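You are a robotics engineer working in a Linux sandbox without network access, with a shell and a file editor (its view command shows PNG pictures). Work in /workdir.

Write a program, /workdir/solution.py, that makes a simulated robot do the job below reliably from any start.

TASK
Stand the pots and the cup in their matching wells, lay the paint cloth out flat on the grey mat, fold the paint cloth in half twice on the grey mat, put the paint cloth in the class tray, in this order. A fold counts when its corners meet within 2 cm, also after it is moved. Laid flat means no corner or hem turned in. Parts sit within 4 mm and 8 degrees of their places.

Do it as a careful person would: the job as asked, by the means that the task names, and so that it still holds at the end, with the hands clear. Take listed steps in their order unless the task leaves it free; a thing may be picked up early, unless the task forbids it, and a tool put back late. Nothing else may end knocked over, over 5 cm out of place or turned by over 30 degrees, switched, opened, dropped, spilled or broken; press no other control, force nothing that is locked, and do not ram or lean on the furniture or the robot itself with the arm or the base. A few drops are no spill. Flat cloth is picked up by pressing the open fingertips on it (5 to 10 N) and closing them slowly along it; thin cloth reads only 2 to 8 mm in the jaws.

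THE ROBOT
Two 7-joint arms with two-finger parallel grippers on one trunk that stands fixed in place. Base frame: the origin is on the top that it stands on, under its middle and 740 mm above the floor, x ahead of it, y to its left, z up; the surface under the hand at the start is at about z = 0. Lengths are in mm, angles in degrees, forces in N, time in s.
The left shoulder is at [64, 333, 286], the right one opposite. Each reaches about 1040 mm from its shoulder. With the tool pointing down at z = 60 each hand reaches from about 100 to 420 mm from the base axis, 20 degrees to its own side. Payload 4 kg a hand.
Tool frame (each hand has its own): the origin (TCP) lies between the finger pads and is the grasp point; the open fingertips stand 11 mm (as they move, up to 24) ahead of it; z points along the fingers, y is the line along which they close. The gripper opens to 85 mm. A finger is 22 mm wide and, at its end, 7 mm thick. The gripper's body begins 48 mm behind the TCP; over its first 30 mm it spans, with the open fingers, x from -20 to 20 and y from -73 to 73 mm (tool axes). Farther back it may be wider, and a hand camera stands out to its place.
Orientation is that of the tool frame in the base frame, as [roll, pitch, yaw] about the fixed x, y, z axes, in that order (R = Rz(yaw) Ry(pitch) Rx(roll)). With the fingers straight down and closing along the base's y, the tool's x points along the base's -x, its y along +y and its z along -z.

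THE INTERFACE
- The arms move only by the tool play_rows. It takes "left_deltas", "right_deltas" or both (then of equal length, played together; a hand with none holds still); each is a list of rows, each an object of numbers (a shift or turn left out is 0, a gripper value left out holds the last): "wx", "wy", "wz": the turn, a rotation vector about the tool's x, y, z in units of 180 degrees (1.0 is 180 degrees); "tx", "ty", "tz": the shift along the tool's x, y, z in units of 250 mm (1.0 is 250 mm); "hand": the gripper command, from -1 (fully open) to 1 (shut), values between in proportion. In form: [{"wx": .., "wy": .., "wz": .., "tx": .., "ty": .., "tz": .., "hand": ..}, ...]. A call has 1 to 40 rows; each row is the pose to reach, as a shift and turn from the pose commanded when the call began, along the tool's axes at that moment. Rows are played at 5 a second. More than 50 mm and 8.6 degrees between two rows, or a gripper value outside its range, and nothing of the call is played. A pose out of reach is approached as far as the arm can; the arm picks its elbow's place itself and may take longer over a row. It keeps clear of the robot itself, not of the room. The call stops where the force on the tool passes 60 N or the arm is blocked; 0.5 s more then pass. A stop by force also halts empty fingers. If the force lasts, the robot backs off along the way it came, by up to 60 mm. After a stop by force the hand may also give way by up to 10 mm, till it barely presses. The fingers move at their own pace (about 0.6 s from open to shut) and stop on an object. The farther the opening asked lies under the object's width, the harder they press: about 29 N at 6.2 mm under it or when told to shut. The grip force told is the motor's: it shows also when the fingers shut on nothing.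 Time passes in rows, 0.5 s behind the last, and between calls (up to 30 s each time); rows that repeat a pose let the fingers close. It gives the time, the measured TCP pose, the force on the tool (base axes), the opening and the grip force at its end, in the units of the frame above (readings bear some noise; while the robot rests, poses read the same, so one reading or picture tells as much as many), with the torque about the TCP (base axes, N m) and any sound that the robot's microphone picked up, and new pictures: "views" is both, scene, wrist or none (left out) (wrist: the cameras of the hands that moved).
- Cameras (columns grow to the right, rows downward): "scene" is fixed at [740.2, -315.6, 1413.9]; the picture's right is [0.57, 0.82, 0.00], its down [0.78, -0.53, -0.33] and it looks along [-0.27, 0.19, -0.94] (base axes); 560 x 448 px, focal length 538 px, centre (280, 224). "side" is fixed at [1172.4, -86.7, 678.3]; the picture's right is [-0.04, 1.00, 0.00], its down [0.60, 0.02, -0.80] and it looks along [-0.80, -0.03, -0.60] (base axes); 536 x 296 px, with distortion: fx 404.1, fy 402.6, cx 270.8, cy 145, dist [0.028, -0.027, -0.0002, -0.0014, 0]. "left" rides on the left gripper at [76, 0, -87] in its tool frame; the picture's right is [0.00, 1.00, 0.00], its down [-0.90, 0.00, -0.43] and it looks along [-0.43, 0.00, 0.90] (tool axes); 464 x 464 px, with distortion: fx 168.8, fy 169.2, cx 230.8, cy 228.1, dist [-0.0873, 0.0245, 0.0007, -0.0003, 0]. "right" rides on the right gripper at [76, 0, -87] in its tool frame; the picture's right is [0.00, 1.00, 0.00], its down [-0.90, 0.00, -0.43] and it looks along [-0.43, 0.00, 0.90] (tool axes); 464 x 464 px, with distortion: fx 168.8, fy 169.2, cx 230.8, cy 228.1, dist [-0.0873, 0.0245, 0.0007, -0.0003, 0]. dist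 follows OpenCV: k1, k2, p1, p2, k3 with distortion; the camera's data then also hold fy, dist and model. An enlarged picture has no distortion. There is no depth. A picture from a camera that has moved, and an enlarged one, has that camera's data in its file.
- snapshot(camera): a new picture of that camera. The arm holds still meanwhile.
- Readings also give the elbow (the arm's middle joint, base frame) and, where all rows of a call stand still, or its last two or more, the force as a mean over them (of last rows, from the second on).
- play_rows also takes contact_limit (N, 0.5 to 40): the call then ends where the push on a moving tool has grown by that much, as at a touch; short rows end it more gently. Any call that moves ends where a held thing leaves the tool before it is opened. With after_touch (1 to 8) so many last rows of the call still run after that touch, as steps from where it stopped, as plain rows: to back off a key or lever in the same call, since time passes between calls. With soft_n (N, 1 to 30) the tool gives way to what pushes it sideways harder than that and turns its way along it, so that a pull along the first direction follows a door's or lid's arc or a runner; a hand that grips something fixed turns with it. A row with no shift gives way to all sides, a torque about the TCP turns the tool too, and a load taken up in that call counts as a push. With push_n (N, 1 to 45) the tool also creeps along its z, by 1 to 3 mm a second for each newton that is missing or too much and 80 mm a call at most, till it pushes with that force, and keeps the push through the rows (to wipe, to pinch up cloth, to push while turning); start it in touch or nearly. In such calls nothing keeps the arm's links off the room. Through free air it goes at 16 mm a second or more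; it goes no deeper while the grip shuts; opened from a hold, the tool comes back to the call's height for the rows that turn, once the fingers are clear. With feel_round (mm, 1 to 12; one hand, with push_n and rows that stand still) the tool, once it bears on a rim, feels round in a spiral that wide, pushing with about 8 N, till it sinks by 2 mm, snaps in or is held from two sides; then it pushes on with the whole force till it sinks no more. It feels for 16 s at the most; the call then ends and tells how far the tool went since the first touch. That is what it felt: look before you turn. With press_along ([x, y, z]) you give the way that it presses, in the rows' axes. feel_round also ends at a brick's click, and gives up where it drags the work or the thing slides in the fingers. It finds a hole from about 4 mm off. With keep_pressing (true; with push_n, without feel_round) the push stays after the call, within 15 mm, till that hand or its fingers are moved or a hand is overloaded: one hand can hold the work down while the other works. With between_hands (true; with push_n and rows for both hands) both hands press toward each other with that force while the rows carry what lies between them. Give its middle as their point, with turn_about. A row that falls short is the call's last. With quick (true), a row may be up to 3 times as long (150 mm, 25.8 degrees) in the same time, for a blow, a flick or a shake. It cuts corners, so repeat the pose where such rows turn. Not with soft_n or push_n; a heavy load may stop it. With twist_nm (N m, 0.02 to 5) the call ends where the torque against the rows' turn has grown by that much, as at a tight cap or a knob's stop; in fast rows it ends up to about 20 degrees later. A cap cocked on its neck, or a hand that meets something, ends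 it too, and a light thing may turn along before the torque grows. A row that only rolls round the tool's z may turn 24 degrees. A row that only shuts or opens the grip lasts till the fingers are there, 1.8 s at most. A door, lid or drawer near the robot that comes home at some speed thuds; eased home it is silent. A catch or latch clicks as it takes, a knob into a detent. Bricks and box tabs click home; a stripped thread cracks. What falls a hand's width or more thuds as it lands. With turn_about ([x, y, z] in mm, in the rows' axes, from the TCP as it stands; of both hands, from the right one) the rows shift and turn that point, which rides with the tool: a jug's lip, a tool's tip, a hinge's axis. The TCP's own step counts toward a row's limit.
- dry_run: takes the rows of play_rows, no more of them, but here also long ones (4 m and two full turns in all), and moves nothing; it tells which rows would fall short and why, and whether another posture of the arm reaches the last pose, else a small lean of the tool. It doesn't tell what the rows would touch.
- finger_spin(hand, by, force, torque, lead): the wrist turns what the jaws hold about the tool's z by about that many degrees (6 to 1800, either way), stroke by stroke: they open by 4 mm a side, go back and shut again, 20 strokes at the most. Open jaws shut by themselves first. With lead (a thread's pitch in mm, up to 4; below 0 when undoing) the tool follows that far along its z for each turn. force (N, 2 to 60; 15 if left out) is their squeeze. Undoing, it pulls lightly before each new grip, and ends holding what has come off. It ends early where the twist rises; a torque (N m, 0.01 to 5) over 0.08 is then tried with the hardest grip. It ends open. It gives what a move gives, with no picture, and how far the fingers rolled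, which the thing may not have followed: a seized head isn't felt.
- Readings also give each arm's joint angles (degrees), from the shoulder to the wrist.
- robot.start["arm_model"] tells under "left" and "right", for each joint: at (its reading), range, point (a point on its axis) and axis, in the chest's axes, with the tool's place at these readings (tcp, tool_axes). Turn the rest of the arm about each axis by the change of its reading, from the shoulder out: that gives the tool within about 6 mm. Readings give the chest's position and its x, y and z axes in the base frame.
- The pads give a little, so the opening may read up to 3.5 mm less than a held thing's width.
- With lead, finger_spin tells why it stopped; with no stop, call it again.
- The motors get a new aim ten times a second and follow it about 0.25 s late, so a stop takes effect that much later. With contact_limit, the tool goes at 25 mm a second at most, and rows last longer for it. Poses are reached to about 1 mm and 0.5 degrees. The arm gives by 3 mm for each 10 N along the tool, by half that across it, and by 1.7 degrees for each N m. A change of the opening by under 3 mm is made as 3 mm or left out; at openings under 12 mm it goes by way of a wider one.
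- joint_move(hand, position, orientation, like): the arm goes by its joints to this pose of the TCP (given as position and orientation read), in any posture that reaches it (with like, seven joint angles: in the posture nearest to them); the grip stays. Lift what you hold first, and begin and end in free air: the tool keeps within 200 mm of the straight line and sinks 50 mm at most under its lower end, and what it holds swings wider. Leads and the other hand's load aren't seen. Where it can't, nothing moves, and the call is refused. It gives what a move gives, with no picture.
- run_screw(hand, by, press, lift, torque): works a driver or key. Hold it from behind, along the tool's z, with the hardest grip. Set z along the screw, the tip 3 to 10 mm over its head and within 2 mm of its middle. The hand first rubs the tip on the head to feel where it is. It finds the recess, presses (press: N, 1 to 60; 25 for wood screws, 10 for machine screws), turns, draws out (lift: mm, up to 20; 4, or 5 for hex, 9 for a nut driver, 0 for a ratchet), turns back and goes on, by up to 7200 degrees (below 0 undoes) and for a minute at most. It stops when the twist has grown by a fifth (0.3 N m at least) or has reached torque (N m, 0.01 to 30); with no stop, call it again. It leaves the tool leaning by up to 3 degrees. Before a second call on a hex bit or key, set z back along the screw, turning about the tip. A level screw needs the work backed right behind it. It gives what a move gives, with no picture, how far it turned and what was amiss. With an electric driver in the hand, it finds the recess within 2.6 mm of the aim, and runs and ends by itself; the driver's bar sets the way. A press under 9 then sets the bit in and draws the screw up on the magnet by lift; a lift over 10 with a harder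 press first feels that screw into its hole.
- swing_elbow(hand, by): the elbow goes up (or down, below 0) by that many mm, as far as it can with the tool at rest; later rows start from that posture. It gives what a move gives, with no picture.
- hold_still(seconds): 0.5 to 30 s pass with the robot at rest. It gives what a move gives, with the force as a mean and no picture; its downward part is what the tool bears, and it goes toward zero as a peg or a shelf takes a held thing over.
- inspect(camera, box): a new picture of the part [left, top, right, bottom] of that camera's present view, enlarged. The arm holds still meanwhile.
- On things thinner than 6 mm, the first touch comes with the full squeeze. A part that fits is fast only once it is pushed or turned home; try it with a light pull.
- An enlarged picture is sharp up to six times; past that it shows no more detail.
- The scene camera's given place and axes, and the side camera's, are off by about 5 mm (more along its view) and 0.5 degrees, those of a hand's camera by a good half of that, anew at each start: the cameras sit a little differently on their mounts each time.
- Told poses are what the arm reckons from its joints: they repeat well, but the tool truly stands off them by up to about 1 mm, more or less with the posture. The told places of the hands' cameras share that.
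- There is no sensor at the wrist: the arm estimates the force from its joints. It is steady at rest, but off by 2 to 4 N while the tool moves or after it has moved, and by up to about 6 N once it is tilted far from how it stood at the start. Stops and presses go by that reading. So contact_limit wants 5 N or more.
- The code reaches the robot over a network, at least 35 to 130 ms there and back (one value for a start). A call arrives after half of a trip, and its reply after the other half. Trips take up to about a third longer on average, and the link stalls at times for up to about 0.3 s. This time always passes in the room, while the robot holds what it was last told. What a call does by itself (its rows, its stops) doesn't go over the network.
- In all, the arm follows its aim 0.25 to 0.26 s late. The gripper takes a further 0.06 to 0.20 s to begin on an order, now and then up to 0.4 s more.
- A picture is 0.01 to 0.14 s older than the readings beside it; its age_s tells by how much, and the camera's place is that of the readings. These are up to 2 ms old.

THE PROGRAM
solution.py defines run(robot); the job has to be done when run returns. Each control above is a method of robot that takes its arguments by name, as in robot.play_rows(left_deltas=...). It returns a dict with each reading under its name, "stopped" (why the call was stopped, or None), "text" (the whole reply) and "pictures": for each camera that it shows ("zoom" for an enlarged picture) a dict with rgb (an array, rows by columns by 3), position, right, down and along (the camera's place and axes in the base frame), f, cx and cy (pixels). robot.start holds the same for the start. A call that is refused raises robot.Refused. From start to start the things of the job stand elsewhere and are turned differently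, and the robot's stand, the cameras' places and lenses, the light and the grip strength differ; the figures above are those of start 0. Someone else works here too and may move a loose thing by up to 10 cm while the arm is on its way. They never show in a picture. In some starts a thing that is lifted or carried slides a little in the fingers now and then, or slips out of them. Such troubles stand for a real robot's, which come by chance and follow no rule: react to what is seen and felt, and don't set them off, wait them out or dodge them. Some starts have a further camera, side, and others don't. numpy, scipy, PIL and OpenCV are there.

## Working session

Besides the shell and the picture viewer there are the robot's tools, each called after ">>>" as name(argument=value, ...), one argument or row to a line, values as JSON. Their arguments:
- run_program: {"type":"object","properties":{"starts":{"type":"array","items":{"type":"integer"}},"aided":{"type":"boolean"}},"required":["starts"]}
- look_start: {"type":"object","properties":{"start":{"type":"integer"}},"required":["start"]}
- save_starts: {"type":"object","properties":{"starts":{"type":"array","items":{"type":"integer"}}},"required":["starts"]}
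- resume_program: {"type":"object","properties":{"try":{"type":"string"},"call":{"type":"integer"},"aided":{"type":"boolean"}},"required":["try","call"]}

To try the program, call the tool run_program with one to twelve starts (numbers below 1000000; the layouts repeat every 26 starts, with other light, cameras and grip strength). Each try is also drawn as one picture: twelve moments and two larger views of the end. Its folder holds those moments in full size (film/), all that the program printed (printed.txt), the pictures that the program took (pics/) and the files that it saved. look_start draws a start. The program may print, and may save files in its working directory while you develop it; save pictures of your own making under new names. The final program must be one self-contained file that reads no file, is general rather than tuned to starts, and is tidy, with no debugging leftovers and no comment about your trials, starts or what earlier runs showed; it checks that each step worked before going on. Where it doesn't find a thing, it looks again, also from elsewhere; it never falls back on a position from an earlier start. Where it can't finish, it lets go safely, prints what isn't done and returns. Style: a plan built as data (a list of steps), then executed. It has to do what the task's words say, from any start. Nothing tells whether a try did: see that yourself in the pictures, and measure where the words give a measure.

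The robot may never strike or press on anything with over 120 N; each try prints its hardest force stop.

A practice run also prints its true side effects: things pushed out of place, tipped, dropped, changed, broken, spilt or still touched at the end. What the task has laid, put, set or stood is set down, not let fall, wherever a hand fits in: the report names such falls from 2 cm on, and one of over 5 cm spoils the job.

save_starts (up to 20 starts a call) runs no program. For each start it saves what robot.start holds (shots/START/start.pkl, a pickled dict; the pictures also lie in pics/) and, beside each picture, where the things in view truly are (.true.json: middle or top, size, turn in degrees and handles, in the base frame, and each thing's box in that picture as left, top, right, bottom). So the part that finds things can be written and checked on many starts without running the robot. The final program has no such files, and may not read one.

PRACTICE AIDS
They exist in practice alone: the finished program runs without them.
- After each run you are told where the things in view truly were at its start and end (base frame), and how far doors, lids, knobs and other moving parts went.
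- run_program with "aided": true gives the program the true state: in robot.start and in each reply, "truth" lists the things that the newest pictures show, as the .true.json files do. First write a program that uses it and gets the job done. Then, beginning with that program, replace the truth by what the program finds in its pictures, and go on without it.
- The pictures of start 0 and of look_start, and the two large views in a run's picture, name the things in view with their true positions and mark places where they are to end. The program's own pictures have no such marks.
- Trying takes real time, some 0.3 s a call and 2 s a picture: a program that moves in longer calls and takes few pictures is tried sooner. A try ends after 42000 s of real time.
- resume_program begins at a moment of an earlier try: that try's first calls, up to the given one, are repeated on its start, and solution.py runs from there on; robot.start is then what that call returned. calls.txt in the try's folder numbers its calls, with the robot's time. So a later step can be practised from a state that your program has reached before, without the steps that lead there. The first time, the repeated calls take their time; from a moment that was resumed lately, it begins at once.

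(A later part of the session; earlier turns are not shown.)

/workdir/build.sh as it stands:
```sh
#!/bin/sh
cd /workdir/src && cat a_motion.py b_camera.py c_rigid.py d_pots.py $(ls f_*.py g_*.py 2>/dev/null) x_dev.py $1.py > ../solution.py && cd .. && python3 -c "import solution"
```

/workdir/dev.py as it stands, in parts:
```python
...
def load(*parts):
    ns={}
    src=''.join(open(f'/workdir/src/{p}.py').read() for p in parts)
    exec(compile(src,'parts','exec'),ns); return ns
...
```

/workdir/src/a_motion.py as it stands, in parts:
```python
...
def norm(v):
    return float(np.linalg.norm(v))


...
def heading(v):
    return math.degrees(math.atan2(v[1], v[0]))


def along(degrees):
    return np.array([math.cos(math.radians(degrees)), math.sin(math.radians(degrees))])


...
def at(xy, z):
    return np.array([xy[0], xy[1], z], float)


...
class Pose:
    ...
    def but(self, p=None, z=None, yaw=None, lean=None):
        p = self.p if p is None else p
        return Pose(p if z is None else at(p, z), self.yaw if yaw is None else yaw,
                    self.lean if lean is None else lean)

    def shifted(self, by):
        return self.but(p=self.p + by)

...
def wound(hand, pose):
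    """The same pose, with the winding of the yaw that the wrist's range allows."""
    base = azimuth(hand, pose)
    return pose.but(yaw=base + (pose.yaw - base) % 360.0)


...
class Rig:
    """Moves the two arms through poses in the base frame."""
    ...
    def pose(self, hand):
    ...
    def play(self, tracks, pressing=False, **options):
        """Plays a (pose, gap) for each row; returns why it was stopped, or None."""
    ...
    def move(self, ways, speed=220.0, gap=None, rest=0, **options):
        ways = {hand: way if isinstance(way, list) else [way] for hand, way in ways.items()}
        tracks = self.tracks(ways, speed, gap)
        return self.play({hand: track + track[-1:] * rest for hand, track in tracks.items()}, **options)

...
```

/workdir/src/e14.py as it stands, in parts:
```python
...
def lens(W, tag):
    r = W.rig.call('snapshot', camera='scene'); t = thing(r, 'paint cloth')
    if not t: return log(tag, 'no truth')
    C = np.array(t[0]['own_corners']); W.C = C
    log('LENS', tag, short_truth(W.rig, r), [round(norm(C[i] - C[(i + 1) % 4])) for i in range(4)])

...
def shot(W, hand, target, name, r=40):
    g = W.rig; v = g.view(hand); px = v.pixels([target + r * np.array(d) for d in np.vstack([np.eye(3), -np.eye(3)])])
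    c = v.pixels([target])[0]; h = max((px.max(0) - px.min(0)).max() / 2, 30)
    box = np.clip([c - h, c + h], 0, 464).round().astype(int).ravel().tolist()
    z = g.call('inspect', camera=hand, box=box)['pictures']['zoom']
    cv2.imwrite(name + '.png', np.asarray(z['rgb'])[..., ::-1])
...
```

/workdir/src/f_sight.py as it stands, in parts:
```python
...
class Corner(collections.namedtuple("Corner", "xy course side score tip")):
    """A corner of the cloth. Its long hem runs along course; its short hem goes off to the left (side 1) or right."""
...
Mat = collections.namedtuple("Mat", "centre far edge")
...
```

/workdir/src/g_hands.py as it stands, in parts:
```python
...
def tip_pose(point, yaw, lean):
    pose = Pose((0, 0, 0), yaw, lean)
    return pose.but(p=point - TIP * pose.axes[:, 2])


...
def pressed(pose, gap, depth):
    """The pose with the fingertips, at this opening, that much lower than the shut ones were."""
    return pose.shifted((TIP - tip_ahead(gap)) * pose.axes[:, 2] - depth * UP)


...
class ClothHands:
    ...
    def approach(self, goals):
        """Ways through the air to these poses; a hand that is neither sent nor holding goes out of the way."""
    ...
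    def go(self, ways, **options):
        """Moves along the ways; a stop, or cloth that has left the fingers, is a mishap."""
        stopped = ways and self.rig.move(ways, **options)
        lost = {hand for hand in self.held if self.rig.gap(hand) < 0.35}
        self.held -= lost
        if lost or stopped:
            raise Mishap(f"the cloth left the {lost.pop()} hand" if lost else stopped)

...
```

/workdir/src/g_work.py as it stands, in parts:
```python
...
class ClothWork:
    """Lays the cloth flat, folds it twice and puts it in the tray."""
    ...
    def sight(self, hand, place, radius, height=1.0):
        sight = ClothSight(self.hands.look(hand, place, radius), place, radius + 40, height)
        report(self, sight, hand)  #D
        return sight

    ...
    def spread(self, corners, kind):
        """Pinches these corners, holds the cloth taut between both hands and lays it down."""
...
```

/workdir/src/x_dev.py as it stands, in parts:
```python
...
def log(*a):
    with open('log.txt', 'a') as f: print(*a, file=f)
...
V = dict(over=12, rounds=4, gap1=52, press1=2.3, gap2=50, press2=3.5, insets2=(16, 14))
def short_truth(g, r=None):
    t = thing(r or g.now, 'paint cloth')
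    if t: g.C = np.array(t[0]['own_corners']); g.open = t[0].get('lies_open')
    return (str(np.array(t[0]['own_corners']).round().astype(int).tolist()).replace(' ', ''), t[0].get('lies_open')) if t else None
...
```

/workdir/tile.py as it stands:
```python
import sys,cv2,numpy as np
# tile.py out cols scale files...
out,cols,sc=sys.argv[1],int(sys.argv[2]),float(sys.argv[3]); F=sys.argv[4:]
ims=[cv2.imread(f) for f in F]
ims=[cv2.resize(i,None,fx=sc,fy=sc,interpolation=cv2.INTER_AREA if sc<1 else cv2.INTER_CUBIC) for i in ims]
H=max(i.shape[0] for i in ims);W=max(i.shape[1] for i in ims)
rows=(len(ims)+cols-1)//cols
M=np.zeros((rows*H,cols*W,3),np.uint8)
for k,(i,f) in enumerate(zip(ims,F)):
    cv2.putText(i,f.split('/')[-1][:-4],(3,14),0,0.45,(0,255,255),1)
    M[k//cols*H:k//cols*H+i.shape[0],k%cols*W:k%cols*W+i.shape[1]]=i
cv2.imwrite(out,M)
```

View /workdir/v/a.png

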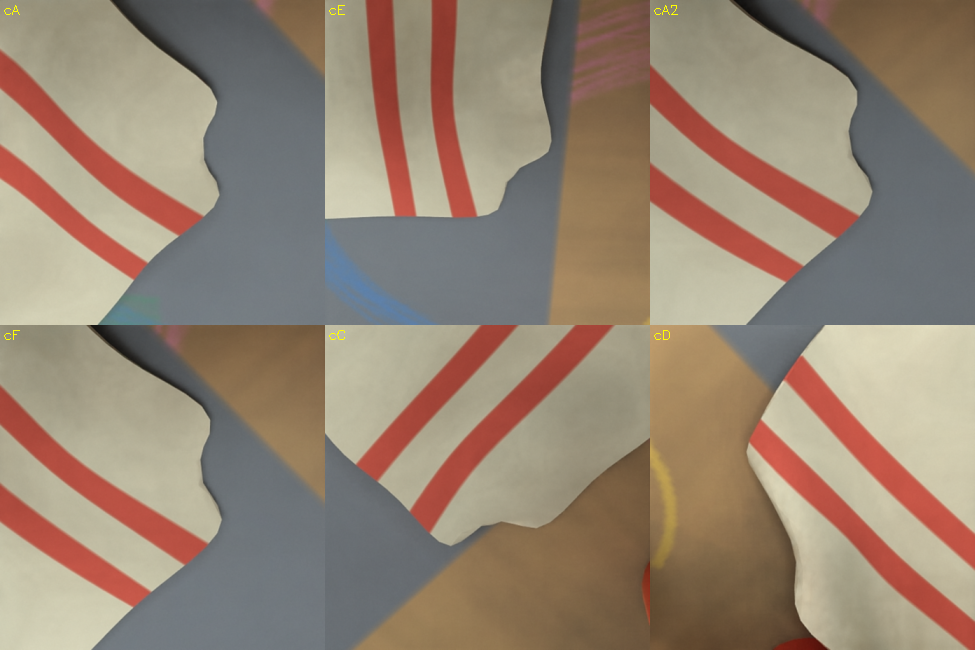

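```bash
cd /workdir; ls runs/022_start13/pics runs/021_start13/pics | tr '\n' ' '; ls runs/021_start13/film | tr '\n' ' '; python3 -c "
import pickle; d=pickle.load(open('shots/13/start.pkl','rb')); print(d['pictures'].keys())"
```

```text
runs/021_start13/pics: 081_left.json 081_left.png 081_right.json 081_right.png 082_scene.json 082_scene.png 083_right.json 083_right.png 084_zoom.json 084_zoom.png 085_right.json 085_right.png 086_zoom.json 086_zoom.png 087_right.json 087_right.png 089_zoom.json 089_zoom.png 096_scene.json 096_scene.png 098_scene.json 098_scene.png 100_scene.json 100_scene.png 102_scene.json 102_scene.png 104_scene.json 104_scene.png  runs/022_start13/pics: 082_left.json 082_left.png 082_right.json 082_right.png 083_scene.json 083_scene.png 090_scene.json 090_scene.png 091_right.json 091_right.png 092_zoom.json 092_zoom.png 093_right.json 093_right.png 095_zoom.json 095_zoom.png 00_0s.png 01_20s.png 02_37s.png 03_66s.png 04_82s.png 05_109s.png 06_123s.png 07_150s.png 08_166s.png 09_201s.png 10_210s.png 11_224s.png dict_keys(['scene', 'right', 'left', 'side'])
```

```bash
cd /workdir; python3 - <<'EOF'
import cv2, numpy as np
a = cv2.imread('runs/022_start13/pics/091_right.png'); b = cv2.imread('runs/022_start13/pics/093_right.png')
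cv2.imwrite('v/a.png', np.hstack([cv2.resize(x, None, fx=1.5, fy=1.5, interpolation=cv2.INTER_CUBIC) for x in (a, b)]))
EOF
```

```text
(no output)
```

View /workdir/v/a.png

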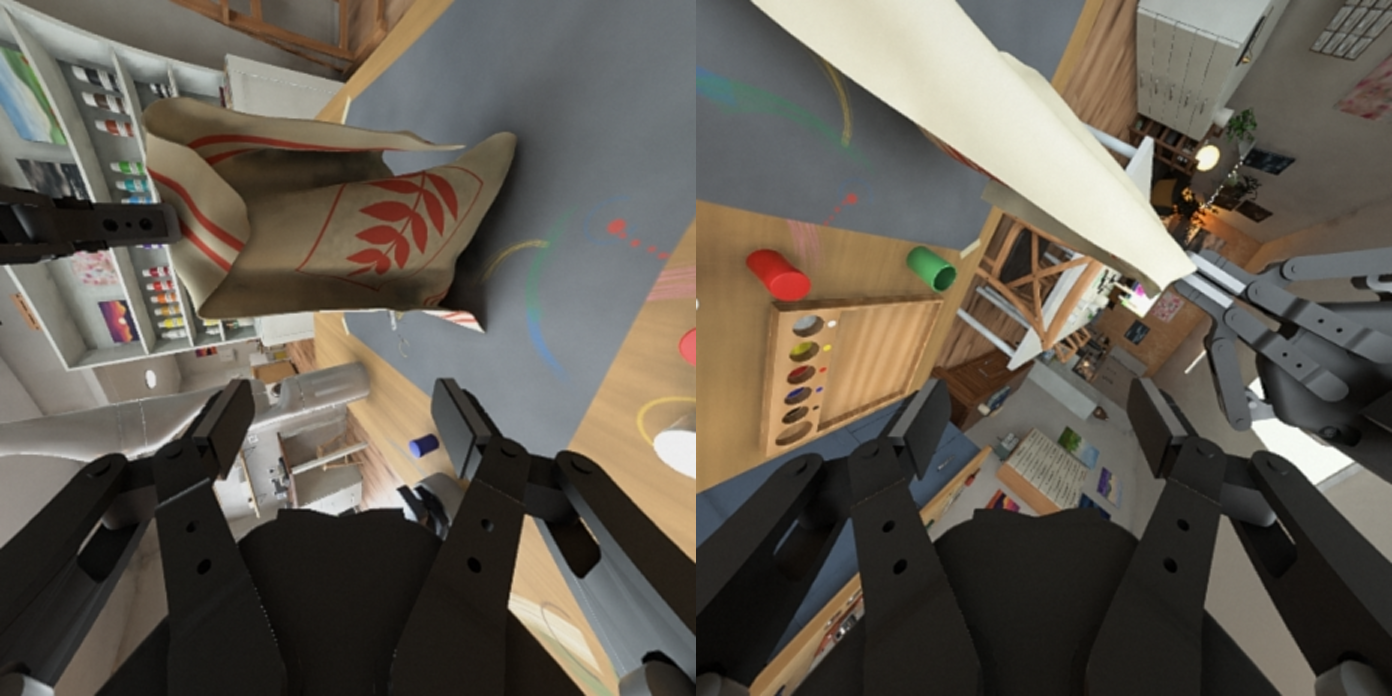

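```bash
cd /workdir; cat >> src/x_lab.py <<'EOF'
def arch(W, hand, corner, d, s, g0, g1, drag, name, press=2.0):
    g, H = W.rig, W.hands
    xy = corner + s * d
    base = wound(hand, tip_pose(at(xy, 0), heading(d), (0, 0)))
    P = lambda gap, fwd, depth: pressed(base.shifted(at(fwd * d, 0)), gap, depth)
    if norm(g.pose(hand).p - base.p) > 150: H.go(H.approach({hand: P(g0, 0, -25)}), gap=g0)
    else: H.go({hand: [g.pose(hand).but(z=max(g.pose(hand).p[2], P(g0, 0, -25).p[2])), P(g0, 0, -25)]}, gap=g0)
    steps = [(g0, 0, -12), (g0, 0, -5), (g0, 0, -1), (g0, 0, press)] + [(x, 0, press) for x in np.linspace(g0, g1, 6)] + [(g1, 0, press)] * 2
    g.play({hand: [(P(*st), st[0]) for st in steps]}, pressing=True, views='wrist')
    log('LENS arch', short_truth(g), g.now[hand + '_ft_force']); shot(W, hand, at(corner + 20 * d, 10), name, 45)
    steps = [(g1 + (g0 - g1) * k / 10, drag * k / 10, press) for k in range(1, 11)] + [(g0, drag, press)] * 2 + [(g0, drag, -5), (g0, drag, -20)]
    g.play({hand: [(P(*st), st[0]) for st in steps]})
EOF
cp src/x_lab.py src/e14.py; cat >> src/e14.py <<'EOF'
def run(robot):
    g = Rig(robot); W = ClothWork(g, None); H = W.hands
    W.mat = Mat(np.array([410., 170.]), 660., 700.)
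    d = along(47); h = 'right'
    def state(tag):
        g.move({h: g.pose(h).shifted(np.array([0, -10, 25.]))}, rest=1, views='wrist', gap=85)
        short_truth(g); T = at(g.C[3, :2], 0); shot(W, h, T, 'c' + tag, 45); W.C = g.C
        log('LENS', tag, short_truth(g), round(norm(g.C[3] - g.C[1])))
        return norm(g.C[3] - g.C[1]) > 466
    try:
        lens(W, 'start')
        for k, (s, g0, g1, drag) in enumerate(((55, 78, 45, 40), (50, 70, 25, 50), (65, 84, 30, 60))):
            arch(W, h, W.C[3, :2] - 27 * d, d, s, g0, g1, drag, 'm%d' % k)
            if state(str(k)): break
    except Exception as e:
        import traceback; log(traceback.format_exc())
EOF
./build.sh e14
```

```text
(no output)
```

>>> resume_program(
  try="020_start13",
  call=61,
  aided=true,
)

```text
start 13: the program ran to its end; ended at 197 s after 19 calls; force stops 0; side effects: none; picture: runs/024_start13/film.png
truly, at the start (base frame, mm): white class paint pot middle [305.0, -159.0, 22.0], turned -113.0 degrees; yellow class paint pot middle [204.0, -222.0, 22.0], turned -140.0 degrees; red class paint pot middle [371.0, -145.0, 22.0], turned -104.0 degrees; blue class paint pot middle [84.0, 64.0, 22.0], turned -81.0 degrees; black class paint pot middle [90.0, -58.0, 22.0], turned -130.0 degrees; green rinsing cup middle [543.0, -123.0, 30.0], turned 70.0 degrees; paint cloth middle [273.0, -345.0, 19.0], its own corners [[287.0, -344.0, 1.0], [193.0, -434.0, 4.0], [363.0, -382.0, 1.0], [282.0, -192.0, 1.0]], 28% lying open; grey mat top [410.0, 170.0, 0.0], turned -90.0 degrees; class tray top [522.0, -312.0, 6.0], turned -90.0 degrees; class tray middle [495.0, -312.0, 10.0], turned -90.0 degrees
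truly, at the end (base frame, mm): white class paint pot middle [305.0, -160.0, 22.0], turned -112.0 degrees; yellow class paint pot middle [204.0, -222.0, 22.0], turned -140.0 degrees; red class paint pot middle [371.0, -145.0, 22.0], turned -104.0 degrees; blue class paint pot middle [84.0, 64.0, 22.0], turned -81.0 degrees; black class paint pot middle [90.0, -58.0, 22.0], turned -130.0 degrees; green rinsing cup middle [543.0, -123.0, 30.0], turned 70.0 degrees; paint cloth middle [509.0, 137.0, 5.0], its own corners [[629.0, -53.0, 1.0], [608.0, 326.0, 6.0], [335.0, 285.0, 1.0], [468.0, 29.0, 1.0]], 74% lying open; grey mat top [410.0, 170.0, 0.0], turned -90.0 degrees; class tray top [522.0, -312.0, 6.0], turned -90.0 degrees; teal t-shirt middle [274.0, 563.0, 31.0], its own corners (two of the hem, then the upper outer ends) [[197.0, 556.0, 1.0], [269.0, 566.0, 1.0], [325.0, 462.0, 1.0], [220.0, 638.0, 1.0]], the middle of its top edge [359.0, 539.0, 5.0], 20% lying open; folded teal t-shirt middle [531.0, 555.0, 31.0], turned -89.0 degrees; folded teal t-shirt middle [530.0, 547.0, 10.0], turned -91.0 degrees; class tray middle [495.0, -312.0, 10.0], turned -90.0 degrees
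```

```bash
cd /workdir; R=runs/024_start13; grep -E "^(LENS|PINCH|Trace|.*Error|no pose|.*Mishap|.*NoWay|MISH|   F)" $R/log.txt | cut -c1-400; python3 tile.py v/a.png 3 0.7 $R/m?.png $R/c?.png
```

```text
LENS start ('[[632,-72,1],[616,319,6],[340,308,1],[375,-65,1]]', 1.0) [391, 276, 375, 257]
LENS arch ('[[621,-80,1],[611,317,6],[334,298,1],[387,-47,1]]', 0.95) [-0.4, -1.3, 8.3]
LENS 0 ('[[623,-80,1],[611,317,6],[334,298,1],[401,-37,1]]', 0.93) 412
LENS arch ('[[620,-80,1],[611,317,6],[334,297,1],[408,-24,1]]', 0.9) [-1.7, 0.2, 7.6]
LENS 1 ('[[623,-78,1],[611,317,6],[334,297,1],[433,-4,1]]', 0.87) 367
LENS arch ('[[605,-78,1],[611,317,6],[334,284,1],[432,18,5]]', 0.79) [0.5, 0.7, 8.1]
LENS 2 ('[[629,-53,1],[608,326,6],[335,285,1],[468,29,1]]', 0.74) 328
```

View /workdir/v/a.png

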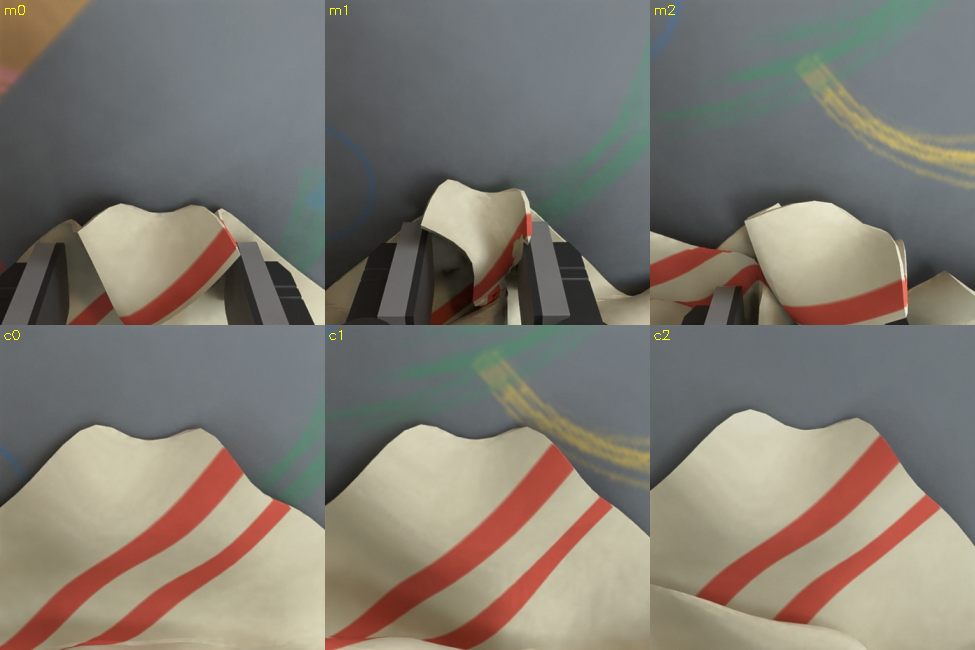

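```bash
cd /workdir
cp src/x_lab.py src/e14.py; cat >> src/e14.py <<'EOF'
def run(robot):
    g = Rig(robot); W = ClothWork(g, None); H = W.hands
    W.mat = Mat(np.array([410., 170.]), 660., 700.); V['over'] = 20
    try:
        lens(W, 'start'); C = W.C[:, :2].copy(); C[3] -= 27 * along(47)
        W.spread({'left': Corner(C[0], heading(C[1] - C[0]), 1, 1, 1), 'right': Corner(C[3], heading(C[2] - C[3]), -1, 1, 1)}, 'short')
        W.sight('right', W.place, 290); lens(W, 'end')
        for k in range(4): shot(W, 'right', W.C[k], 'c%d' % k, 50)
    except Exception as e:
        import traceback; log(traceback.format_exc())
EOF
./build.sh e14
```

```text
(no output)
```

>>> resume_program(
  try="020_start13",
  call=61,
  aided=true,
)

```text
start 13: the program ran to its end; ended at 212 s after 25 calls; force stops 0; side effects: none; picture: runs/025_start13/film.png
truly, at the start (base frame, mm): white class paint pot middle [305.0, -159.0, 22.0], turned -113.0 degrees; yellow class paint pot middle [204.0, -222.0, 22.0], turned -140.0 degrees; red class paint pot middle [371.0, -145.0, 22.0], turned -104.0 degrees; blue class paint pot middle [84.0, 64.0, 22.0], turned -81.0 degrees; black class paint pot middle [90.0, -58.0, 22.0], turned -130.0 degrees; green rinsing cup middle [543.0, -123.0, 30.0], turned 70.0 degrees; paint cloth middle [273.0, -345.0, 19.0], its own corners [[287.0, -344.0, 1.0], [193.0, -434.0, 4.0], [363.0, -382.0, 1.0], [282.0, -192.0, 1.0]], 28% lying open; grey mat top [410.0, 170.0, 0.0], turned -90.0 degrees; class tray top [522.0, -312.0, 6.0], turned -90.0 degrees; class tray middle [495.0, -312.0, 10.0], turned -90.0 degrees
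truly, at the end (base frame, mm): white class paint pot middle [305.0, -160.0, 22.0], turned -112.0 degrees; yellow class paint pot middle [204.0, -222.0, 22.0], turned -140.0 degrees; red class paint pot middle [371.0, -145.0, 22.0], turned -104.0 degrees; blue class paint pot middle [84.0, 64.0, 22.0], turned -81.0 degrees; black class paint pot middle [90.0, -58.0, 22.0], turned -130.0 degrees; green rinsing cup middle [543.0, -123.0, 30.0], turned 70.0 degrees; paint cloth middle [420.0, 136.0, 1.0], its own corners [[626.0, 256.0, 1.0], [238.0, 290.0, 6.0], [211.0, 13.0, 1.0], [606.0, -11.0, 1.0]], 100% lying open; grey mat top [410.0, 170.0, 0.0], turned -90.0 degrees; class tray top [522.0, -312.0, 6.0], turned -90.0 degrees; teal t-shirt middle [274.0, 563.0, 31.0], its own corners (two of the hem, then the upper outer ends) [[197.0, 556.0, 1.0], [269.0, 566.0, 1.0], [325.0, 462.0, 1.0], [220.0, 638.0, 1.0]], the middle of its top edge [359.0, 539.0, 5.0], 20% lying open; folded teal t-shirt middle [531.0, 555.0, 31.0], turned -89.0 degrees; folded teal t-shirt middle [530.0, 547.0, 10.0], turned -91.0 degrees
```

```bash
cd /workdir; R=runs/025_start13; grep -E "^(LENS|PINCH|Trace|.*Error|PEEK|SPAN|SIGHT|.*Mishap|.*NoWay|MISH|   F)" $R/log.txt | cut -c1-250; python3 tile.py v/a.png 4 0.6 $R/c?.png
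```

```text
LENS start ('[[632,-72,1],[616,319,6],[340,308,1],[375,-65,1]]', 1.0) [391, 276, 375, 257]
PINCH 50.0 {'left': (2.7, 4), 'right': (2.4, 7)}
SPAN short 252
PEEK hang None ('[[310,265,402],[323,274,84],[302,8,66],[302,-7,399]]', 0.06)
PEEK edge None ('[[727,263,0],[399,289,5],[372,13,1],[714,1,-4]]', 0.87)
PEEK over None ('[[702,253,-80],[399,289,5],[372,13,1],[696,-1,-56]]', 0.84)
SIGHT 1 right 210.4 ('[[626,256,1],[238,290,6],[211,13,1],[606,-11,1]]', 1.0) [(3, 2, -1, 1.0, 1.0), (0, 8, 1, 1.0, 1.0), (1, 6, -1, 0.99, 1.0), (2, 4, 1, 0.98, 1.0)]
LENS end ('[[626,256,1],[238,290,6],[211,13,1],[606,-11,1]]', 1.0) [390, 278, 396, 268]
```

View /workdir/v/a.png

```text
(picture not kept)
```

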